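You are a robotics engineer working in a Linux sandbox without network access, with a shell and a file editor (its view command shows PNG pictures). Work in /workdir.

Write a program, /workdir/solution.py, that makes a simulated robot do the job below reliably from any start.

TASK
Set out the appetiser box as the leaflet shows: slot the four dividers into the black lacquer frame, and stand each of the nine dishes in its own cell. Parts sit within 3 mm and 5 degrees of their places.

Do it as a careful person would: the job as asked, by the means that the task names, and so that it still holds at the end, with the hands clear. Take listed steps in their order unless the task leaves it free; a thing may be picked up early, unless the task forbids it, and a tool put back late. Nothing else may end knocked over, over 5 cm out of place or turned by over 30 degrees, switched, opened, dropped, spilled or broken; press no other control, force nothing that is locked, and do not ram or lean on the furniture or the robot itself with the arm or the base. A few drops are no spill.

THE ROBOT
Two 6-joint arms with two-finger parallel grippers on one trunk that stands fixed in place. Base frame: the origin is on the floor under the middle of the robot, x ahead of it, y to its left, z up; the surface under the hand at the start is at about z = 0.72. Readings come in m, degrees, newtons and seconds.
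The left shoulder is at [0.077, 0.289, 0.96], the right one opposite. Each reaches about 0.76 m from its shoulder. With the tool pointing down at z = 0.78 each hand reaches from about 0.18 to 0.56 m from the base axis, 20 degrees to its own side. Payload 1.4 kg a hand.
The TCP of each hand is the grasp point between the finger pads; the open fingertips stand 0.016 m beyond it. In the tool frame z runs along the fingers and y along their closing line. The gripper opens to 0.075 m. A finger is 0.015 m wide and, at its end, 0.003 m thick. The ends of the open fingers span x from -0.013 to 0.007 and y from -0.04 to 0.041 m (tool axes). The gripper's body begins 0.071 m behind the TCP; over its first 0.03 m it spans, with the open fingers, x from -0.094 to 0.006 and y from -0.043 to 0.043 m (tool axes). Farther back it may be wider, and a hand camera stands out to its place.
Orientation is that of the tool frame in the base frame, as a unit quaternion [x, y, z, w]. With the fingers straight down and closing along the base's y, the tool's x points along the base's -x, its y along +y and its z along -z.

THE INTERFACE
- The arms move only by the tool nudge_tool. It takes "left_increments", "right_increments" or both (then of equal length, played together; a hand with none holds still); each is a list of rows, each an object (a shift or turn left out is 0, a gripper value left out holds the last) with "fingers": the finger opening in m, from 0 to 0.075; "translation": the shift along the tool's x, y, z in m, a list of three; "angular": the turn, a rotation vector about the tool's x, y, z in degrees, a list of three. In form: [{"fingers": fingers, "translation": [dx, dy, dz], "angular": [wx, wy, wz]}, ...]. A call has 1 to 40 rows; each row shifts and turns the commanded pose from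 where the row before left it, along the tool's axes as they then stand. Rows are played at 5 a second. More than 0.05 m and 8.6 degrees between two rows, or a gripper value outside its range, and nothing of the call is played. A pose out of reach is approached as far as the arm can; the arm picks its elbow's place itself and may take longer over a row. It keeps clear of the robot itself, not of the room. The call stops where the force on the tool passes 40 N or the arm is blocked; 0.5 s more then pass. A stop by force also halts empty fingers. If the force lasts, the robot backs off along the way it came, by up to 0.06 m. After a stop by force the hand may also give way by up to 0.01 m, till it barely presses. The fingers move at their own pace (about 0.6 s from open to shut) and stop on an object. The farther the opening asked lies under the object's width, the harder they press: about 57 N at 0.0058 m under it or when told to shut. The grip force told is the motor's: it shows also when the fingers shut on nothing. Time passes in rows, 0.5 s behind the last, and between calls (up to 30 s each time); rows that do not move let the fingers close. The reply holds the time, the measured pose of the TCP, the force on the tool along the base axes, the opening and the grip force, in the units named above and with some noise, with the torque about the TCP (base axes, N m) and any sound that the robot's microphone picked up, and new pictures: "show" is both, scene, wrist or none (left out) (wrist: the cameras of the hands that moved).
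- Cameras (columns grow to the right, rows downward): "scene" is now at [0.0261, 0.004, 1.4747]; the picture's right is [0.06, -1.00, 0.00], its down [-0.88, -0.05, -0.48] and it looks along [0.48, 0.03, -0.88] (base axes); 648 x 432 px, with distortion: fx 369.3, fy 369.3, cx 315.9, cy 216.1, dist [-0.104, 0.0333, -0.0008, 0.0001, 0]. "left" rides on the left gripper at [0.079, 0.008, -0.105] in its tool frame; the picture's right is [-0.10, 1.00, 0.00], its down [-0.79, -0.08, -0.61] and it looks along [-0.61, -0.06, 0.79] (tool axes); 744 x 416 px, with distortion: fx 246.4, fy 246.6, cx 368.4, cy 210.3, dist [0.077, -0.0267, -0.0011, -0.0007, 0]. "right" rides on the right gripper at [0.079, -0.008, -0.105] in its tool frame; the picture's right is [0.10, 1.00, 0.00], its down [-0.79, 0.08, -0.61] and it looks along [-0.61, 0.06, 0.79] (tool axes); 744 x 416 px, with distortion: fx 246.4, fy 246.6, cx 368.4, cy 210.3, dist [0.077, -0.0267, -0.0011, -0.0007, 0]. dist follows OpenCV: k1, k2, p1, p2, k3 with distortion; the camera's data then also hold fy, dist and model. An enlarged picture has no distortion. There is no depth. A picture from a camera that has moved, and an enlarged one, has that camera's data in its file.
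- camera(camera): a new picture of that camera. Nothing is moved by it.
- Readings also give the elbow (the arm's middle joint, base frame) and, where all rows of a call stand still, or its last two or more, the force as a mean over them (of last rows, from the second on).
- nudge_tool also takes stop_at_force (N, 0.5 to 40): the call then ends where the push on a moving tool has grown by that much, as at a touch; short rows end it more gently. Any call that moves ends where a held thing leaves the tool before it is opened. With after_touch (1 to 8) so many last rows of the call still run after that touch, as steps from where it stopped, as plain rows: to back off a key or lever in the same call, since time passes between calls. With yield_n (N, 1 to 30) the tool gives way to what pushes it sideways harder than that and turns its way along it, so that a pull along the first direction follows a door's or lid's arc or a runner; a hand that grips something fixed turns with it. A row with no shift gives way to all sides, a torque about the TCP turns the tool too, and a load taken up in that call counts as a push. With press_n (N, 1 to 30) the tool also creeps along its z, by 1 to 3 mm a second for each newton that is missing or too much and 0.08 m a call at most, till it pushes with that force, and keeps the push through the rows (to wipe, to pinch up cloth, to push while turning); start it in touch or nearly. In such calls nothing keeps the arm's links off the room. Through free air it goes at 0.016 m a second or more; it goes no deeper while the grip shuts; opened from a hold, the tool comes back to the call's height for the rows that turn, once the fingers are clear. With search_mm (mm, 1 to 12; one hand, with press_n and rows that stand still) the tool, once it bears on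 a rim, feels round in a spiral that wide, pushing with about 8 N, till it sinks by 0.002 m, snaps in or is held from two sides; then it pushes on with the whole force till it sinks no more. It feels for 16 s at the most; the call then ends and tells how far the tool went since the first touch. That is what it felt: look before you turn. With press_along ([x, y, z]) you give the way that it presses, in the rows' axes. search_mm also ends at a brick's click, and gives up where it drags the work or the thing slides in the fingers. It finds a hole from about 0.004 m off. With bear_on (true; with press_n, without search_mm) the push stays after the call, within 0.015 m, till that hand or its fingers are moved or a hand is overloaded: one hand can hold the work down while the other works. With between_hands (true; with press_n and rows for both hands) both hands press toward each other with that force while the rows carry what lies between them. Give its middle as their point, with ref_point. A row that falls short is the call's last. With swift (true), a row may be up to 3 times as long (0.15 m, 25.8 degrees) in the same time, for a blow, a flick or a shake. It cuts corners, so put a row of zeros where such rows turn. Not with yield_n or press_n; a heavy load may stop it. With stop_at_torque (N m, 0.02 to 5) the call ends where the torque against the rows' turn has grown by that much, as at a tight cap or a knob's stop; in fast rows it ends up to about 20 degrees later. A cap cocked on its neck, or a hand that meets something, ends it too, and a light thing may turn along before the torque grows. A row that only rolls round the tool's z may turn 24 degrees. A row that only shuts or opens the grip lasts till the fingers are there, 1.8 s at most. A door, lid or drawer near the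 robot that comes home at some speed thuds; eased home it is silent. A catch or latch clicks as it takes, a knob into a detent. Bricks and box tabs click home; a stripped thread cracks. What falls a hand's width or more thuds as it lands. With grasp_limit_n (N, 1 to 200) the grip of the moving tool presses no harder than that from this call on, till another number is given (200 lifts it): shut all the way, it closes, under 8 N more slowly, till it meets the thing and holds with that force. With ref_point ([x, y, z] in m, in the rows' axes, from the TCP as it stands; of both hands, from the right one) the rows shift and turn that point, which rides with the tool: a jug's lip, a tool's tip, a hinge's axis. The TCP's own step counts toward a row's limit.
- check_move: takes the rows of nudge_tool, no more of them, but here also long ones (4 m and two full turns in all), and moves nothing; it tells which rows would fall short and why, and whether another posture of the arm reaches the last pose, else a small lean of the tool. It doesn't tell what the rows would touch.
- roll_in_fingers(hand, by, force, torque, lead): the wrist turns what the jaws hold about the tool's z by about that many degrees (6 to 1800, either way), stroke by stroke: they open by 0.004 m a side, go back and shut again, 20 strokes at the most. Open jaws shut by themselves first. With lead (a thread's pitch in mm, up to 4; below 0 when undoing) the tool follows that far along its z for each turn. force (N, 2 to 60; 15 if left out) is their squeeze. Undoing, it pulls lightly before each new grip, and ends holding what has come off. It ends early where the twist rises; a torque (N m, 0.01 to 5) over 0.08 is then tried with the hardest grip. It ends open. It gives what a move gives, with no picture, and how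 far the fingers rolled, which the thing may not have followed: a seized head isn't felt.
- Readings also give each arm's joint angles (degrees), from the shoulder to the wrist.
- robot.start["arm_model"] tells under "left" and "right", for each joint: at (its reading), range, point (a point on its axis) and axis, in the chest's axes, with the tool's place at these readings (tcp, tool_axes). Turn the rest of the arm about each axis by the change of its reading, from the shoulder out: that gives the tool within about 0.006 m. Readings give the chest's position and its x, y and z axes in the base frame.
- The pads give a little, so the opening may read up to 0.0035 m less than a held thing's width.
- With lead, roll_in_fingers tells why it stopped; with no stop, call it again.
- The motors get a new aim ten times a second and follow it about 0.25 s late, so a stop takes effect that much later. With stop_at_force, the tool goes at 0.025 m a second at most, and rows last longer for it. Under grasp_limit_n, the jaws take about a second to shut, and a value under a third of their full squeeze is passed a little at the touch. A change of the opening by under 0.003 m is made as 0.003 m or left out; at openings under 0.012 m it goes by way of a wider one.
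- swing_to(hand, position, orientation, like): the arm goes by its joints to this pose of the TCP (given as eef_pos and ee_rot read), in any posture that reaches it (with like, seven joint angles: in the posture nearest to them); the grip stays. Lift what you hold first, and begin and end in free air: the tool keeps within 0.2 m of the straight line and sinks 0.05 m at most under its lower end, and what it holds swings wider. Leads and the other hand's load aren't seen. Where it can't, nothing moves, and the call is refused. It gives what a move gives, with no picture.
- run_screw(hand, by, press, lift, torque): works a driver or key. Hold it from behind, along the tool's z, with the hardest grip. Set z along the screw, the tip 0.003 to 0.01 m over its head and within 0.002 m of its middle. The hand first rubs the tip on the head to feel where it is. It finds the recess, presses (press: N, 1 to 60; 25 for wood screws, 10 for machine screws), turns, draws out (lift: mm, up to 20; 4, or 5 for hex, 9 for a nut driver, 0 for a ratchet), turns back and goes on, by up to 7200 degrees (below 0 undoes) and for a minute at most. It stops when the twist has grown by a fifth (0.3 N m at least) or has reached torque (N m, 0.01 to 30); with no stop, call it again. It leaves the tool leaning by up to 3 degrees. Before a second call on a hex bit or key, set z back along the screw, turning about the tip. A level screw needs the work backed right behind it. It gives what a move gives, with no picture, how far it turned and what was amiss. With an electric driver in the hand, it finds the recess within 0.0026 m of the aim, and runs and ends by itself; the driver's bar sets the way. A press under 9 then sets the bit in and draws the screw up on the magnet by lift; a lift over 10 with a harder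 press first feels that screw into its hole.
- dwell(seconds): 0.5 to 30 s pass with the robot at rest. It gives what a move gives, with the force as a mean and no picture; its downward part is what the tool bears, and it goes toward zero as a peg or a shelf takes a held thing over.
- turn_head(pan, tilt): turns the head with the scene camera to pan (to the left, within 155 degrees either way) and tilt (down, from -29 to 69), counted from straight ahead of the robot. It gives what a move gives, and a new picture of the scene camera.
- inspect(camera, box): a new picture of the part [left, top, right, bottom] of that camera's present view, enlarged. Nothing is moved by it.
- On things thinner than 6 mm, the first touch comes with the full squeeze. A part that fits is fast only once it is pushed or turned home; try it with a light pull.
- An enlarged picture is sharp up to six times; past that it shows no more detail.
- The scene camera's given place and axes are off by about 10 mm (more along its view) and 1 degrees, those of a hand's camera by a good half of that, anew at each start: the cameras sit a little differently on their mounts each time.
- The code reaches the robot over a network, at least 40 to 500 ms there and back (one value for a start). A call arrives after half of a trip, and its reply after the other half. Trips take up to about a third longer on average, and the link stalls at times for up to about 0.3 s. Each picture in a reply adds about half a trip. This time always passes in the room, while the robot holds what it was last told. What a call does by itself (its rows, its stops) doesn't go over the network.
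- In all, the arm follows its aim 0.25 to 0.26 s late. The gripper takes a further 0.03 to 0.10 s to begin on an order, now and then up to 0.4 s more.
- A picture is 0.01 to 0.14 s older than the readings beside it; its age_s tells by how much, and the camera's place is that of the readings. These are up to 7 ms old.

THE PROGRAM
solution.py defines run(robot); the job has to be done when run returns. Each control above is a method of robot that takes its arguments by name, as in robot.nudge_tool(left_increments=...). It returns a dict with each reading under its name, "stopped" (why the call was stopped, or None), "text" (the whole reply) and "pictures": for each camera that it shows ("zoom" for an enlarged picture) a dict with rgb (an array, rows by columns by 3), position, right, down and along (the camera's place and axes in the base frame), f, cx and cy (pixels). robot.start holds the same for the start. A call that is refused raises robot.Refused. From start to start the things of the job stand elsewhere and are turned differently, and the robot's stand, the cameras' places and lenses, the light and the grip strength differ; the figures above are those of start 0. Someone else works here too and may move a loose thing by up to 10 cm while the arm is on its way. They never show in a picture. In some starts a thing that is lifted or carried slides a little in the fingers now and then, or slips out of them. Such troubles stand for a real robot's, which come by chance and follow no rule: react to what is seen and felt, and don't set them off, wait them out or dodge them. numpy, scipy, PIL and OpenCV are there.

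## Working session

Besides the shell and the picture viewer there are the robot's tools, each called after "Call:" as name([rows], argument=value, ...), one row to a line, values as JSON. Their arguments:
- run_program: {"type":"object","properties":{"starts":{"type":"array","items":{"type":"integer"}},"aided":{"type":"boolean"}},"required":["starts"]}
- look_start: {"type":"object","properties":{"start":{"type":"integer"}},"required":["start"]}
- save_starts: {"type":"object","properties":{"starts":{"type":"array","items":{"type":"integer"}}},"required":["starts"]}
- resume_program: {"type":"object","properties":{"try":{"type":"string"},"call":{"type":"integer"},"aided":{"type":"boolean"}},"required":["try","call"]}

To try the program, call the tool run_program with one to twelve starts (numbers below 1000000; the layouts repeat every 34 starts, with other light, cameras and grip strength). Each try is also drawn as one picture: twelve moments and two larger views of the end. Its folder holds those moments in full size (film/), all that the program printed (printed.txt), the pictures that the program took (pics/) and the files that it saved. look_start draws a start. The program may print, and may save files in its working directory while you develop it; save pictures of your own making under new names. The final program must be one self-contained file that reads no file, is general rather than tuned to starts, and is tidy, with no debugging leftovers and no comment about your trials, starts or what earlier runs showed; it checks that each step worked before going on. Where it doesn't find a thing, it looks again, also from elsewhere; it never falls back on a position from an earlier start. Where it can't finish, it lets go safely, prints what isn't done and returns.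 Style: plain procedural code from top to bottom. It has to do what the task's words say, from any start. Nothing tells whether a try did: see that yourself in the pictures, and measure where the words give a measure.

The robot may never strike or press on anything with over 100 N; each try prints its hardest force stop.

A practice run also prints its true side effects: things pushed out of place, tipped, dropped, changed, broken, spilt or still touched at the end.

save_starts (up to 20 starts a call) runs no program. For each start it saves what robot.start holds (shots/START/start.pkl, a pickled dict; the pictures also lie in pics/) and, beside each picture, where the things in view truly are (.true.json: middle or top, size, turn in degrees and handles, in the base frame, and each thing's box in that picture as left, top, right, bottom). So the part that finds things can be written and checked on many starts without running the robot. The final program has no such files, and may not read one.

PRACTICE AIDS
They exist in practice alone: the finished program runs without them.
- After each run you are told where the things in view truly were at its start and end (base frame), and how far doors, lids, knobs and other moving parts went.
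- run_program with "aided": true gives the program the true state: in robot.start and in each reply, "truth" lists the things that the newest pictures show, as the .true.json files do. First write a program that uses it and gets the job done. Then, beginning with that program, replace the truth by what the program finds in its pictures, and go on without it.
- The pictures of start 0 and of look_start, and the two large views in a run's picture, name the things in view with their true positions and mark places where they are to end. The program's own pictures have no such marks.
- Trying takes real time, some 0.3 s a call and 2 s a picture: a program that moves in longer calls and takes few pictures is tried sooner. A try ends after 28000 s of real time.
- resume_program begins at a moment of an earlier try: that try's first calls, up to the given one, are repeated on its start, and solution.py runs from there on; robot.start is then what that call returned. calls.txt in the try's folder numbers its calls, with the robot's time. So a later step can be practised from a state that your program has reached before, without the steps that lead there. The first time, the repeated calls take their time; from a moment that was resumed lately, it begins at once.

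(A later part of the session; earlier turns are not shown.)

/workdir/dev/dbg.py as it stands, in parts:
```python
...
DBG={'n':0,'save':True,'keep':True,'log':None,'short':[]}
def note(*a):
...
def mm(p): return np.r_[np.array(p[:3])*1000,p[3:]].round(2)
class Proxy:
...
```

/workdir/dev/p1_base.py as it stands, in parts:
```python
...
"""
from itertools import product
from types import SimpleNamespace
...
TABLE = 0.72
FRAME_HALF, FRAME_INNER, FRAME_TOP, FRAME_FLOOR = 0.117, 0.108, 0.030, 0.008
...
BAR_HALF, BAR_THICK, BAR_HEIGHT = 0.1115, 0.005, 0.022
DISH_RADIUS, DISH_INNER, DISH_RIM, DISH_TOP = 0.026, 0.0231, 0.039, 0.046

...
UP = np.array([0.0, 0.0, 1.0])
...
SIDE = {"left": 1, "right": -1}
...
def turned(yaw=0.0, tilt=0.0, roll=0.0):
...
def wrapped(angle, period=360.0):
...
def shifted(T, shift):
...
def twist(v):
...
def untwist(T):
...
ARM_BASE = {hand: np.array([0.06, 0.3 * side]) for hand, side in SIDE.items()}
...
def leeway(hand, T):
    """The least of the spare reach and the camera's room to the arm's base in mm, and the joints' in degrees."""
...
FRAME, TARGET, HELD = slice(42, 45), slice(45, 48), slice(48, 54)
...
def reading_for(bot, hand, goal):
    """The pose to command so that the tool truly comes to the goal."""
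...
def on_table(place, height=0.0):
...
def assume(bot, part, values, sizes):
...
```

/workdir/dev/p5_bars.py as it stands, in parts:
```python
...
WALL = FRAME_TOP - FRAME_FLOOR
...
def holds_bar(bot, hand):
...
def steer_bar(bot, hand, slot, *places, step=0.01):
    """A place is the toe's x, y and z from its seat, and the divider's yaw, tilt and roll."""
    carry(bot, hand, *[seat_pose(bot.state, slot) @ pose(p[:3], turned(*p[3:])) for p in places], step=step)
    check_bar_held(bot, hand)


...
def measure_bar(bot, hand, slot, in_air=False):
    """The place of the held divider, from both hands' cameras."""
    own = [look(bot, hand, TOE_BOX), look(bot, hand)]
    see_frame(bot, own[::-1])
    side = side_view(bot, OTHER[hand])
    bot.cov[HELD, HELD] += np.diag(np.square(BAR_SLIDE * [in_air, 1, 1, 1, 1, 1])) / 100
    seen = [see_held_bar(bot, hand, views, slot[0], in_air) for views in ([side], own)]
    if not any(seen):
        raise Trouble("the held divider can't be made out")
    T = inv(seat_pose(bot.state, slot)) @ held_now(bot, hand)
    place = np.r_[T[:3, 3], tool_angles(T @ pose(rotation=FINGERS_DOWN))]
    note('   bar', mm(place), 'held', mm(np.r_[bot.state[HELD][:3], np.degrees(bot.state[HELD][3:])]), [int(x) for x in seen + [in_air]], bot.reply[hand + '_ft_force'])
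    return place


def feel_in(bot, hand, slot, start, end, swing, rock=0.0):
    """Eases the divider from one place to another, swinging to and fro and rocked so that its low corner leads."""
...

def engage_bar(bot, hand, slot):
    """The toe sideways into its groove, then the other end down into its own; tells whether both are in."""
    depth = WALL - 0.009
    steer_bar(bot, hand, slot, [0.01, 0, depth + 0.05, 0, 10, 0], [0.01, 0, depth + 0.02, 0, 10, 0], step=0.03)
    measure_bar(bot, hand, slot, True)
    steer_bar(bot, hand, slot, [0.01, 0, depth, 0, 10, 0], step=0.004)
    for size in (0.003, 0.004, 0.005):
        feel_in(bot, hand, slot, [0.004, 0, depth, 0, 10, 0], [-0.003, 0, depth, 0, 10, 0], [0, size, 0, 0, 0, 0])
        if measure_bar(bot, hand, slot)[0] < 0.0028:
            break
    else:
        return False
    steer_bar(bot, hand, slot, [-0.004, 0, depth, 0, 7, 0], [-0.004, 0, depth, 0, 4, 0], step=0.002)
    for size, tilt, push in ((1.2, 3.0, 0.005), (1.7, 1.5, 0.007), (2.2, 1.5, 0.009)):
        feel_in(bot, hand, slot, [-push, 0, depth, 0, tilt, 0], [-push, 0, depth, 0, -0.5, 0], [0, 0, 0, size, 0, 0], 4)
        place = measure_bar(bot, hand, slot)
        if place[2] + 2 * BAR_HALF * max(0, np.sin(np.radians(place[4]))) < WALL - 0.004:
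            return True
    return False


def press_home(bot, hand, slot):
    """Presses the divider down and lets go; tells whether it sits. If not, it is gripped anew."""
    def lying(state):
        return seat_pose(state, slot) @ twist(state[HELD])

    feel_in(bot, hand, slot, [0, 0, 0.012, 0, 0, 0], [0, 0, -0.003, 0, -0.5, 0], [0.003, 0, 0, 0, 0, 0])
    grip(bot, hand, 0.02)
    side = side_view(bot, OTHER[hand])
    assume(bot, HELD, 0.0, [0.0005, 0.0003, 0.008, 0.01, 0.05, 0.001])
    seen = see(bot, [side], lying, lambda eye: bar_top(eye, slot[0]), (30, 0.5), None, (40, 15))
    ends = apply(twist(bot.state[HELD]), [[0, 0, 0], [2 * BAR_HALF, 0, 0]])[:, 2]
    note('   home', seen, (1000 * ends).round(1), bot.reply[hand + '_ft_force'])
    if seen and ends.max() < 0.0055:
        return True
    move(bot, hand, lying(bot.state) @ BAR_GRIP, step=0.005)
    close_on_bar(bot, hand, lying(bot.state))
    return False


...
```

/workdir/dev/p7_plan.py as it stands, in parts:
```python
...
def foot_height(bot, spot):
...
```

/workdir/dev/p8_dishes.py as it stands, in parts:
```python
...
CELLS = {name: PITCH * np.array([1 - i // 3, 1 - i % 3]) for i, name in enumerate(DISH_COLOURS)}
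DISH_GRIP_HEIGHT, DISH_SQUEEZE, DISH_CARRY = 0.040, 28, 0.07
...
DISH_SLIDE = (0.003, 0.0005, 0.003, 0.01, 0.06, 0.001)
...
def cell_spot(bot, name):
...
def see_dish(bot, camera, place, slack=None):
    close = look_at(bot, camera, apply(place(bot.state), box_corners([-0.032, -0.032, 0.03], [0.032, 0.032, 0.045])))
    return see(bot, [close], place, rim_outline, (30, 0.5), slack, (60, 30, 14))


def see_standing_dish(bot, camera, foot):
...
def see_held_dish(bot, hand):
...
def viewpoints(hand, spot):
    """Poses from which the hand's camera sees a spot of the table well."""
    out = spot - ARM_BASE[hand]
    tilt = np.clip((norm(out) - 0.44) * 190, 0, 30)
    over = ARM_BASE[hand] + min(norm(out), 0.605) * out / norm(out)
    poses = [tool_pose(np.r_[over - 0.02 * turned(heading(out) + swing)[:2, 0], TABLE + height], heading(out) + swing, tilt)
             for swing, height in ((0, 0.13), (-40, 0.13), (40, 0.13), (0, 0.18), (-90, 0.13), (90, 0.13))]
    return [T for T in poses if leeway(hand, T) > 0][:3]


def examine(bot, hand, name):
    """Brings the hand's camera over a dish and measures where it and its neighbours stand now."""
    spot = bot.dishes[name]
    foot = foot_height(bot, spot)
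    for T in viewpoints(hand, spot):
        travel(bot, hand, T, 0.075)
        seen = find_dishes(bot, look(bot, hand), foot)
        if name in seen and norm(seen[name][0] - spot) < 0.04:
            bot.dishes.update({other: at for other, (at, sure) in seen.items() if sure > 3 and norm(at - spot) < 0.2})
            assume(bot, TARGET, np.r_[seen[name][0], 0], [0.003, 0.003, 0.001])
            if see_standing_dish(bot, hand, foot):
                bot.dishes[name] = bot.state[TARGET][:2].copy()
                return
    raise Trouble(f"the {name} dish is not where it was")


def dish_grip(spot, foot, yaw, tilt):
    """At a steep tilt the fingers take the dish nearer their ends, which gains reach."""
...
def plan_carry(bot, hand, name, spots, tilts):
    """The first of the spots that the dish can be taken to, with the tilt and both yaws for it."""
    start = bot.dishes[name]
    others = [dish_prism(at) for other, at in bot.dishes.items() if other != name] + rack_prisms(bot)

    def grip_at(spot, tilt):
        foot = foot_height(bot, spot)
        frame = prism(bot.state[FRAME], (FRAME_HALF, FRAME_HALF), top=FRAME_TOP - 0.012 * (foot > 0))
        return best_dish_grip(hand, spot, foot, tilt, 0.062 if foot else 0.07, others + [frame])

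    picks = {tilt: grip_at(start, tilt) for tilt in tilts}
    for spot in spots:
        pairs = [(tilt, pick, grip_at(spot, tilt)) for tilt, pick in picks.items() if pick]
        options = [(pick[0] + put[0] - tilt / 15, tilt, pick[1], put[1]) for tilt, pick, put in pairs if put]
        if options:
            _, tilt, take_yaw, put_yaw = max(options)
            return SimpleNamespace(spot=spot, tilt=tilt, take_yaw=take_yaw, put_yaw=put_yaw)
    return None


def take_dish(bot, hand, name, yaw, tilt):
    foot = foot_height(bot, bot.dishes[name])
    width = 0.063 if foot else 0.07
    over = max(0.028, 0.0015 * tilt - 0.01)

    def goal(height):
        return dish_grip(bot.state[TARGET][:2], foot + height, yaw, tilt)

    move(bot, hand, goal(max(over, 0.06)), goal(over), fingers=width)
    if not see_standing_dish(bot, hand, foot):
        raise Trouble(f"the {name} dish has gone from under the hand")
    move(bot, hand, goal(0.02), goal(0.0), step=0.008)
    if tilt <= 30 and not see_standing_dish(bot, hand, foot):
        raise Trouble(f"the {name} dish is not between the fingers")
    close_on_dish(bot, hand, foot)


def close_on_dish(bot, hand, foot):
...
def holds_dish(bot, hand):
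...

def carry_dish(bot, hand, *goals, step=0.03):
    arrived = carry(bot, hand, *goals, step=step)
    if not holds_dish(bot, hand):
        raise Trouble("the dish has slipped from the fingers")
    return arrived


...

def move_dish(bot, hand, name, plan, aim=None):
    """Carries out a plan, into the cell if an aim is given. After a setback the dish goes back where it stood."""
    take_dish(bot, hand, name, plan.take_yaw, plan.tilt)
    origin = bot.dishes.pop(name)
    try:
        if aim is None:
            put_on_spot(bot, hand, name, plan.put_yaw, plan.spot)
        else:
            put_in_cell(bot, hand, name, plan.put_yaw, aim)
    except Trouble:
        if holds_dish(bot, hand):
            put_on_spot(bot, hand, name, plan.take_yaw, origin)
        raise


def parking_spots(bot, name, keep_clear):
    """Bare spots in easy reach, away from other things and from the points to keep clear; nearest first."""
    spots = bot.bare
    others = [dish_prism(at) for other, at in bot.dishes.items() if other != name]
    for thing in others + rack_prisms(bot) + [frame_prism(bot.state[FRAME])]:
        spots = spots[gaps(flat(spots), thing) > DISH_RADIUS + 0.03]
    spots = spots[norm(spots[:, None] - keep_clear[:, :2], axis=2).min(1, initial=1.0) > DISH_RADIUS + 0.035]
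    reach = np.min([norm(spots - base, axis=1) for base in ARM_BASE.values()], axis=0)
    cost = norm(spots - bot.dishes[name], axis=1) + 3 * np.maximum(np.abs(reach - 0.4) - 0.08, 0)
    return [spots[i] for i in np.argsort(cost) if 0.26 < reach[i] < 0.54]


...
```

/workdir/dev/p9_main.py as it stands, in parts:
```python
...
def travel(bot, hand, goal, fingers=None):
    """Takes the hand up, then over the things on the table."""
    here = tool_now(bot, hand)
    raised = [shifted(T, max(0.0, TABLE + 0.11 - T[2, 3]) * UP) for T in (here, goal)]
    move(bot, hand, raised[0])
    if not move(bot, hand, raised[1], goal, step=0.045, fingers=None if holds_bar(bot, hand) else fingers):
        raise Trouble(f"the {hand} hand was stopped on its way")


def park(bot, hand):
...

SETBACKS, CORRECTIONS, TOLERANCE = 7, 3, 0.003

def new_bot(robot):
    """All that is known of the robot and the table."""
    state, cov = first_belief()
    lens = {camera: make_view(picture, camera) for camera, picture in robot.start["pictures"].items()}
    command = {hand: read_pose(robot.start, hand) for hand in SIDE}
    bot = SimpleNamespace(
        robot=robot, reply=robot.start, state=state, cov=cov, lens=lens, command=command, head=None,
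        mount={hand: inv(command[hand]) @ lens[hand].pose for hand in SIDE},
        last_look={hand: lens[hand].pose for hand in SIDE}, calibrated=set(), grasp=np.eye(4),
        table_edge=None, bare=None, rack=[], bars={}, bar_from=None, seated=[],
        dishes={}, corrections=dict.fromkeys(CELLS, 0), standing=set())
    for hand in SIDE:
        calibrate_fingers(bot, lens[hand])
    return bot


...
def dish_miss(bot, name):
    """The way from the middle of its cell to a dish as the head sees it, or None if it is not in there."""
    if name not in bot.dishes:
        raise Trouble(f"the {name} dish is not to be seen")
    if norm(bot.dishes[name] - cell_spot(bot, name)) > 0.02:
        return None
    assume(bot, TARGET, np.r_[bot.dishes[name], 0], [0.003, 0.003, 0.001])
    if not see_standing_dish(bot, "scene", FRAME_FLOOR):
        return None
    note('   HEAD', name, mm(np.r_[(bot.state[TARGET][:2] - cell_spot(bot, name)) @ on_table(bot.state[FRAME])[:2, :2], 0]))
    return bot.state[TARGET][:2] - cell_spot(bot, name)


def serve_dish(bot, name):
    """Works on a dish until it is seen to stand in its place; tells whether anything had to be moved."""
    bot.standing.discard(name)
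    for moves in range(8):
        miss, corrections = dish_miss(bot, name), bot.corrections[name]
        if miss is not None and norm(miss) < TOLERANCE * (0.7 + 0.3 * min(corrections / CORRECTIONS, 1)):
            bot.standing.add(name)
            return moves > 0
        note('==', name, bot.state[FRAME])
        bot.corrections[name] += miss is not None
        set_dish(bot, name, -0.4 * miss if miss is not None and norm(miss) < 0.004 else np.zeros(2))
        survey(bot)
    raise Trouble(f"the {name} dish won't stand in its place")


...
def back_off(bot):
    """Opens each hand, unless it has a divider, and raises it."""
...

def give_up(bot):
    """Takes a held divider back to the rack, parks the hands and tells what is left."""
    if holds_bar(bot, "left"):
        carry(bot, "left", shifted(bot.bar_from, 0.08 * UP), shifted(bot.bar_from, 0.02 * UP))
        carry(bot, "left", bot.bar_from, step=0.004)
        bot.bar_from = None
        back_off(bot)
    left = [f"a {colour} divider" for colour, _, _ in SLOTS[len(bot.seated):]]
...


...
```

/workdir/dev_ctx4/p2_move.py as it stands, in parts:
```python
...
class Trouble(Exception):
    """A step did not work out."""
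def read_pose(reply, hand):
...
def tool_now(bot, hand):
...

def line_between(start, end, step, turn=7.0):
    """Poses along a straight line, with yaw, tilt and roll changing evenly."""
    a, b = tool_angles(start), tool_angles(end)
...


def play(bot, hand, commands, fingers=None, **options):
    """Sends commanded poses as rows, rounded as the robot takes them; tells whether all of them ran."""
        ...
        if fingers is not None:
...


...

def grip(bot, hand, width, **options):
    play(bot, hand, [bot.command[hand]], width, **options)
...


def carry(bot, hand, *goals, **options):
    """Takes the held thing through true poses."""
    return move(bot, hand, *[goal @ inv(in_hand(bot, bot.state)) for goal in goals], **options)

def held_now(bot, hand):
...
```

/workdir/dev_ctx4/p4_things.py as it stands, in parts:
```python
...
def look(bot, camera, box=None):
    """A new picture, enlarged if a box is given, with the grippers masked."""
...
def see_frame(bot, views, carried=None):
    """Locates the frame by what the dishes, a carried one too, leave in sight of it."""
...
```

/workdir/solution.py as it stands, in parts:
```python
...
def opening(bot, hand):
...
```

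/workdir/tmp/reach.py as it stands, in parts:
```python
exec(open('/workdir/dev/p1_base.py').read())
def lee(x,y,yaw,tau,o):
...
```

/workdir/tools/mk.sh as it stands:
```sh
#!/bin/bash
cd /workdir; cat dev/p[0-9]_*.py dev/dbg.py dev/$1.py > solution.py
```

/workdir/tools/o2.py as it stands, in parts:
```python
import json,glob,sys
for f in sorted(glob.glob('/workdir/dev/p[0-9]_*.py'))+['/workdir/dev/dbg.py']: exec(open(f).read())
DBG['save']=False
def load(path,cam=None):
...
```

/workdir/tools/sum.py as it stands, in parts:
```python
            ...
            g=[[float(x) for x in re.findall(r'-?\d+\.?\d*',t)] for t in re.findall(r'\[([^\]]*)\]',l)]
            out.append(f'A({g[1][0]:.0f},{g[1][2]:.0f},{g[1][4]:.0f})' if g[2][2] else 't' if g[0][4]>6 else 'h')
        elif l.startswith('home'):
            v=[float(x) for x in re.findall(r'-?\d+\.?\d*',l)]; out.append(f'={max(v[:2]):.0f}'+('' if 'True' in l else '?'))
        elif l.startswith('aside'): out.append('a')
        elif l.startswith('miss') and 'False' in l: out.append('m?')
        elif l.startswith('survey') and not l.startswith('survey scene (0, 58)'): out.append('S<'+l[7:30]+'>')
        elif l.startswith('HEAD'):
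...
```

```bash
cd /workdir && cp -r dev dev_ctx5 && python3 - <<'E'
import re
def sub(f,a,b,n=1):
    s=open(f).read(); assert s.count(a)>=1,(f,a); open(f,'w').write(s.replace(a,b) if n==0 else s.replace(a,b,n))
def between(f,a,b,new):
    s=open(f).read(); i=s.index(a); j=s.index(b,i) if b else len(s); open(f,'w').write(s[:i]+new+s[j:])
f='dev/p2_move.py'
between(f,'def play(','def grip(','''def commands_for(bot, hand, goals, step, turn=7.0):
    commands = [bot.command[hand]]
    for goal in goals:
        commands += line_between(commands[-1], reading_for(bot, hand, goal), step, turn)
    return commands[1:]


def as_rows(last, commands):
    """The rows that lead through commanded poses, rounded as the robot takes them, and where they end."""
    rows = []
    for command in commands:
        step = untwist(inv(last) @ command)
        shift, turn = step[:3].round(4), np.degrees(step[3:]).round(1)
        rows.append({"translation": shift.tolist(), "angular": turn.tolist()})
        last = last @ twist(np.r_[shift, np.radians(turn)])
    return rows, last


def can_reach(bot, hand, *goals):
    """Asks the robot whether the tool gets through these true poses."""
    rows, _ = as_rows(bot.command[hand], commands_for(bot, hand, goals, 0.2, 45))
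    return "every row is in reach" in bot.robot.check_move(**{hand + "_increments": rows[:40]})["text"]


def play(bot, hand, commands, fingers=None, **options):
    for first in range(0, len(commands), 40):
        rows, last = as_rows(bot.command[hand], commands[first:first + 40])
        if fingers is not None:
            rows[0]["fingers"] = float(fingers)
        bot.reply = bot.robot.nudge_tool(**{hand + "_increments": rows}, **options)
        reading = read_pose(bot.reply, hand)
        note('        lag', mm((reading - last)[:3, 3]))
        if bot.reply["stopped"] or "out of reach" in bot.reply["text"] or norm((reading - last)[:3, 3]) > 0.025:
            bot.command[hand] = reading
            raise Trouble(bot.reply["stopped"] or f"the {hand} hand fell short of its goal")
        bot.command[hand] = last


def move(bot, hand, *goals, step=0.03, fingers=None, **options):
    """Takes the tool along straight lines through true poses."""
    play(bot, hand, commands_for(bot, hand, goals, step), fingers, **options)


''')
sub(f,'def line_between(start, end, step, turn=7.0):','def line_between(start, end, step, turn):')
sub(f,'    return move(bot, hand, *[goal','    move(bot, hand, *[goal')

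f='dev/p5_bars.py'
sub(f,'''    """A place is the toe's x, y and z from its seat, and the divider's yaw, tilt and roll."""
''','''    """A place is the toe's x, y and z from its seat, and the divider's yaw, tilt and roll."""
    places = np.add(places, bot.trim)
''')
between(f,'def engage_bar(','def press_home(','''def engage_bar(bot, hand, slot):
    """The toe sideways into its groove, then the other end down into its own; tells whether both are in.

    The trim makes up for how far the soft arm is seen to rest from where it is sent.
    """
    depth = WALL - 0.009
    hover, ready = np.array([0.01, 0, depth + 0.02, 0, 10, 0]), np.array([0.01, 0, depth, 0, 10, 0])
    bot.trim = np.zeros(6)
    steer_bar(bot, hand, slot, hover + [0, 0, 0.03, 0, 0, 0], hover, step=0.03)
    measure_bar(bot, hand, slot, True)
    steer_bar(bot, hand, slot, ready, step=0.004)
    bot.trim[:3] = np.clip(0.7 * (ready - measure_bar(bot, hand, slot))[:3], -0.006, 0.006)
    for size in (0.003, 0.004, 0.005, 0.007):
        feel_in(bot, hand, slot, [0.006, 0, depth, 0, 10, 0], [-0.003, 0, depth, 0, 10, 0], [0, size, 0, 0, 0, 0])
        place = measure_bar(bot, hand, slot)
        if place[0] < 0.0028:
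            break
        bot.trim[1] = np.clip(bot.trim[1] - 0.7 * place[1], -0.008, 0.008)
        steer_bar(bot, hand, slot, ready, step=0.004)
    else:
        return False
    steer_bar(bot, hand, slot, [-0.004, 0, depth, 0, 7, 0], [-0.004, 0, depth, 0, 4, 0], step=0.002)
    for size, tilt, push in ((1.2, 3.0, 0.005), (1.7, 1.5, 0.007), (2.2, 1.5, 0.009)):
        feel_in(bot, hand, slot, [-push, 0, depth, 0, tilt, 0], [-push, 0, depth, 0, -0.5, 0], [0, 0, 0, size, 0, 0], 4)
        place = measure_bar(bot, hand, slot)
        if place[2] + 2 * BAR_HALF * max(0, np.sin(np.radians(place[4]))) < WALL - 0.004:
            return True
        bot.trim[3] -= 0.7 * place[3]
    return False


''')
sub(f,"bot.reply[hand + '_ft_force'])\n    return place","bot.reply[hand + '_ft_force'], 'trim', mm(bot.trim)[:4])\n    return place")

f='dev/p1_base.py'
sub(f,'0.026, 0.0231, 0.039, 0.046','0.026, 0.0231, 0.0384, 0.046')

f='dev/p8_dishes.py'
sub(f,'rim_outline, (30, 0.5), slack','rim_outline, (30, 0.33 if camera == "scene" else 0.5), slack')
sub(f,'''    return [T for T in poses if leeway(hand, T) > 0][:3]''','''    return [T for T in poses if leeway(hand, T) > 0]''')
sub(f,'''    for T in viewpoints(hand, spot):
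        travel''','''    for T in islice((T for T in viewpoints(hand, spot) if can_reach(bot, hand, T)), 3):
        travel''')
between(f,'    picks = {tilt','def take_dish','''    picks = {tilt: grip_at(start, tilt) for tilt in tilts}
    for spot in spots:
        pairs = [(tilt, pick, grip_at(spot, tilt)) for tilt, pick in picks.items() if pick]
        options = [(pick[0] + put[0] - tilt / 15, tilt, pick[1], put[1]) for tilt, pick, put in pairs if put]
        for _, tilt, take_yaw, put_yaw in sorted(options, reverse=True)[:3]:
            ends = [dish_grip(at, foot_height(bot, at), yaw, tilt) for at, yaw in ((start, take_yaw), (spot, put_yaw))]
            if can_reach(bot, hand, *[shifted(T, height * UP) for T in ends for height in (DISH_CARRY, 0, DISH_CARRY)]):
                return SimpleNamespace(spot=spot, tilt=tilt, take_yaw=take_yaw, put_yaw=put_yaw)
    return None


''')
between(f,'def carry_dish(','def move_dish(','''def carry_dish(bot, hand, *goals, step=0.02):
    carry(bot, hand, *goals, step=step)
    if not holds_dish(bot, hand):
        raise Trouble("the dish has slipped from the fingers")


def bring_dish(bot, hand, stand):
    """Lifts the held dish, over its neighbours unless it is nearly there, to 2.5 cm above where it is to stand."""
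    start = held_now(bot, hand)
    carry_dish(bot, hand, shifted(start, 0.01 * UP), step=0.005)
    far = norm((stand - start)[:2, 3]) > 0.015
    over = [shifted(T, (TABLE + DISH_CARRY - T[2, 3]) * UP) for T in (start, stand) if far]
    carry_dish(bot, hand, *over, shifted(stand, 0.025 * UP))


def stand_dish(bot, hand, name, stand):
    """Eases the held dish down the last millimetres and lets go."""
    carry_dish(bot, hand, shifted(stand, 0.004 * UP), shifted(stand, -0.003 * UP), step=0.003)
    bot.dishes[name] = held_now(bot, hand)[:2, 3]
    grip(bot, hand, 0.063 if foot_height(bot, stand[:2, 3]) else 0.07)


def rise(bot, hand):
    move(bot, hand, shifted(tool_now(bot, hand), 0.04 * UP), step=0.01)


def put_in_cell(bot, hand, name, yaw, aim):
    """Steers the held dish by eye to the middle of its cell, plus aim, and stands it there, anew while it is off."""
    def stand(height=0.0):
        return on_table(np.r_[cell_spot(bot, name) + aim + trim, np.radians(yaw)], FRAME_FLOOR + height)

    def miss(held):
        if not see_frame(bot, [look(bot, hand)], held_now(bot, hand) if held else None):
            raise Trouble("the frame is not where it was")
        if held:
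            bot.cov[HELD, HELD] += np.diag(np.square(DISH_SLIDE)) / 50
            see_held_dish(bot, hand)
            note('   miss', mm(np.r_[held_now(bot, hand)[:2, 3] - cell_spot(bot, name) - aim, held_now(bot, hand)[2, 3] - TABLE - FRAME_FLOOR]), 'held', mm(np.r_[bot.state[HELD][:3], np.degrees(bot.state[HELD][3:])]))
            return held_now(bot, hand)[:2, 3] - cell_spot(bot, name) - aim
        assume(bot, TARGET, np.r_[bot.dishes[name], 0], [0.003, 0.003, 0.001])
        if not see_standing_dish(bot, hand, FRAME_FLOOR):
            raise Trouble(f"the {name} dish does not stand in its cell")
        note('   stood', mm(np.r_[(bot.state[TARGET][:2] - cell_spot(bot, name)) @ on_table(bot.state[FRAME])[:2, :2], 0]), true_miss(bot, name))
        return bot.state[TARGET][:2] - cell_spot(bot, name) - aim

    trim = np.zeros(2)
    bring_dish(bot, hand, stand())
    miss(True)
    carry_dish(bot, hand, stand(0.004), step=0.008)
    trim -= 0.6 * np.clip(miss(True), -0.006, 0.006)
    for enough in (0.0013, 0.0014, 0.0016, 0.0018, np.inf):
        stand_dish(bot, hand, name, stand())
        error = miss(False)
        if norm(error) < enough:
            break
        trim -= 0.6 * np.clip(error, -0.006, 0.006)
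        close_on_dish(bot, hand, FRAME_FLOOR)
        carry_dish(bot, hand, stand(0.007), step=0.004)
    rise(bot, hand)


def put_on_spot(bot, hand, name, yaw, spot):
    stand = on_table(np.r_[spot, np.radians(yaw)], foot_height(bot, spot))
    bring_dish(bot, hand, stand)
    stand_dish(bot, hand, name, stand)
    rise(bot, hand)


''')
sub(f,'def parking_spots(bot, name, keep_clear):','def parking_spots(bot, hand, name, keep_clear):')
sub(f,"    reach = np.min([norm(spots - base, axis=1) for base in ARM_BASE.values()], axis=0)\n","    reach = norm(spots - ARM_BASE[hand], axis=1)\n")
sub(f,'parking_spots(bot, name,','parking_spots(bot, hand, name,',0)

f='dev/p9_main.py'
sub(f,'''    if not move(bot, hand, raised[1], goal, step=0.045, fingers=None if holds_bar(bot, hand) else fingers):
        raise Trouble(f"the {hand} hand was stopped on its way")
''','''    move(bot, hand, raised[1], goal, step=0.045, fingers=None if holds_bar(bot, hand) else fingers)
''')
sub(f,'bar_from=None, seated=[],','bar_from=None, trim=np.zeros(6), seated=[],')
sub(f,'''    if not see_standing_dish(bot, "scene", FRAME_FLOOR):
        return None
''','''    if not see_standing_dish(bot, "scene", FRAME_FLOOR):
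        hand = min(SIDE, key=lambda hand: norm(bot.dishes[name] - ARM_BASE[hand]))
        examine(bot, hand, name)
        see_frame(bot, [look(bot, hand)])
        park(bot, hand)
''')
sub(f,"on_table(bot.state[FRAME])[:2, :2], 0]))","on_table(bot.state[FRAME])[:2, :2], 0]), true_miss(bot, name))")
sub(f,'TOLERANCE * (0.7 + 0.3 *','TOLERANCE * (0.67 + 0.3 *')
sub('dev/p1_base.py','from itertools import product','from itertools import islice, product')
open('dev/dbg.py','a').write('''def true_things(bot): return {t['name']:t for t in getattr(bot.robot,'truth',[])}
def true_miss(bot,name):
    t=true_things(bot); f=t.get('lacquer frame'); d=t.get(name+' dish')
    if not f or not d: return ''
    yaw=np.degrees(bot.state[FRAME][2]); yaw+=wrapped(f['yaw']-yaw,90)
    return 'TRUE '+str((1000*((np.array(d['centre'])-f['centre'])[:2]@turned(yaw)[:2,:2]-CELLS[name])).round(1))
''')
E
cat > dev/e12.py <<'E'
job=run
def run(robot):
    global print
    DBG['log']=open('log.txt','w'); plain=print; proxy=Proxy(robot)
    def both(*a,**k):
        plain(*[str(x)[:70] for x in a],**k)
        if 'file' not in k:
            plain('PRINT',*a,file=DBG['log'],flush=True)
            plain('TRUTH',[(t['name'],t['centre'],t['yaw'],t['tilt']) for t in getattr(proxy,'truth',[])],file=DBG['log'],flush=True)
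    def quiet(*a,**k):
        if 'file' in k: plain(*a,**k)
        else: both(*a,**k)
    print=quiet
    job(proxy)
E
grep -n "back_off" -A8 dev/p9_main.py | sed -n 1,12p; python3 - <<'E'
import json,glob
t=json.load(open(sorted(glob.glob('/workdir/shots/0/pics/*scene.true.json'))[0]))
print(json.dumps(t)[:900])
E
```

```text
192:def back_off(bot):
193-    """Opens each hand, unless it has a divider, and raises it."""
194-    for hand in SIDE:
195-        if not holds_bar(bot, hand):
196-            grip(bot, hand, min(max(opening(bot, hand) + 0.011, 0.024), 0.075))
197-        here = tool_now(bot, hand)
198-        move(bot, hand, shifted(here, max(0.0, TABLE + 0.11 - here[2, 3]) * UP), step=0.01)
199-
200-
--
207:        back_off(bot)
208-    left = [f"a {colour} divider" for colour, _, _ in SLOTS[len(bot.seated):]]
{"time_s": 0.0, "things": [{"name": "lacquer frame", "centre": [0.568, 0.118, 0.735], "size": [0.234, 0.234, 0.03], "yaw": -61.0, "tilt": 0, "foot_top_z": [0.72, 0.75], "box": [239, 116, 349, 226]}, {"name": "red divider", "centre": [0.44, 0.448, 0.735], "size": [0.223, 0.005, 0.022], "yaw": 0.0, "tilt": 0, "foot_top_z": [0.724, 0.746], "box": [128, 167, 158, 251]}, {"name": "pale divider", "centre": [0.44, 0.396, 0.735], "size": [0.223, 0.005, 0.022], "yaw": 0.0, "tilt": 0, "foot_top_z": [0.724, 0.746], "box": [150, 168, 177, 252]}, {"name": "red divider", "centre": [0.44, 0.344, 0.735], "size": [0.223, 0.005, 0.022], "yaw": 0.0, "tilt": 0, "foot_top_z": [0.724, 0.746], "box": [172, 167, 196, 253]}, {"name": "pale divider", "centre": [0.44, 0.292, 0.735], "size": [0.223, 0.005, 0.022], "yaw": 0.0, "tilt": 0, "foot_top_z": [0.724, 0.746], "box": [195, 181, 214, 254]}, {"name": "edamame d
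```

```bash
cd /workdir && grep -h "^   lag" runs/025*/log.txt | cut -c1-70 | head -14; python3 - <<'E'
f='/workdir/dev/p9_main.py'
s=open(f).read()
a=s.index('def back_off'); b=s.index('def give_up')
s=s[:a]+'''def back_off(bot):
    """Opens each hand, unless it has a divider, and raises it."""
    for hand in SIDE:
        with suppress(Trouble, bot.robot.Refused):
            if not holds_bar(bot, hand):
                grip(bot, hand, min(max(opening(bot, hand) + 0.011, 0.024), 0.075))
            here = tool_now(bot, hand)
            move(bot, hand, shifted(here, max(0.0, TABLE + 0.11 - here[2, 3]) * UP), step=0.01)


'''+s[b:]
s=s.replace('SETBACKS, CORRECTIONS, TOLERANCE = 7,','SETBACKS, CORRECTIONS, TOLERANCE = 4,')
open(f,'w').write(s)
f='/workdir/dev/p1_base.py'
s=open(f).read().replace('from itertools','from contextlib import suppress\nfrom itertools'); open(f,'w').write(s)
f='/workdir/tools/sum.py'
s=open(f).read()
s=s.replace("out.append(f'A({g[1][0]:.0f},{g[1][2]:.0f},{g[1][4]:.0f})' if g[2][2] else 't' if g[0][4]>6 else 'h')","out.append(f'A({g[1][0]:.0f},{g[1][2]:.0f},{g[1][4]:.0f})' if g[2][2] else '' if out[-1][0]=='A' else 't' if g[0][4]>6 else 'h'); out[-1]=out[-1] or '.'")
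s=s.replace("        elif l.startswith('aside')","        elif l.startswith('stood'): out[-1]+='+'\n        elif l.startswith('aside')")
s=s.replace("re.findall(r'-?\\d+\\.?\\d*',l)]; head[","re.findall(r'-?\\d+\\.?\\d*',l.split('TRUE')[0])]; head[")
s=s.replace("out.append('S<'+l[7:30]+'>')","out.append('S'+l[7])")
open(f,'w').write(s)
E
bash tools/mk.sh e12; python3 -c "import ast;ast.parse(open('/workdir/solution.py').read())"
```

```text
   lag [-2.05 -5.48 -0.82] [3.5, -0.1, 1.1]
   lag [ 1.48 -8.16 -0.46] [-0.8, 3.5, 0.5]
   lag [ 0.57 -2.86 -1.06] [-1.5, 1.1, 0.1]
   lag [-10.48   1.73  -3.86] [6.6, -2.0, 5.7]
   lag [  1.53 -10.47  -1.87] [0.0, 7.0, 0.2]
   lag [-7.67 -1.39 -0.95] [5.7, 1.1, 1.7]
   lag [-10.27   1.1   -1.89] [3.5, 2.4, 2.2]
   lag [-3.58 -6.52 -2.33] [2.4, 3.5, -0.1]
   lag [-8.17 -3.14 -4.02] [1.7, 7.0, 4.5]
   lag [-13.89   6.02   0.56] [5.5, -1.6, 2.8]
   lag [-11.2    9.08  -1.01] [5.3, -3.7, 4.9]
   lag [ -4.46 -14.18  -3.46] [1.7, 4.7, 3.4]
```

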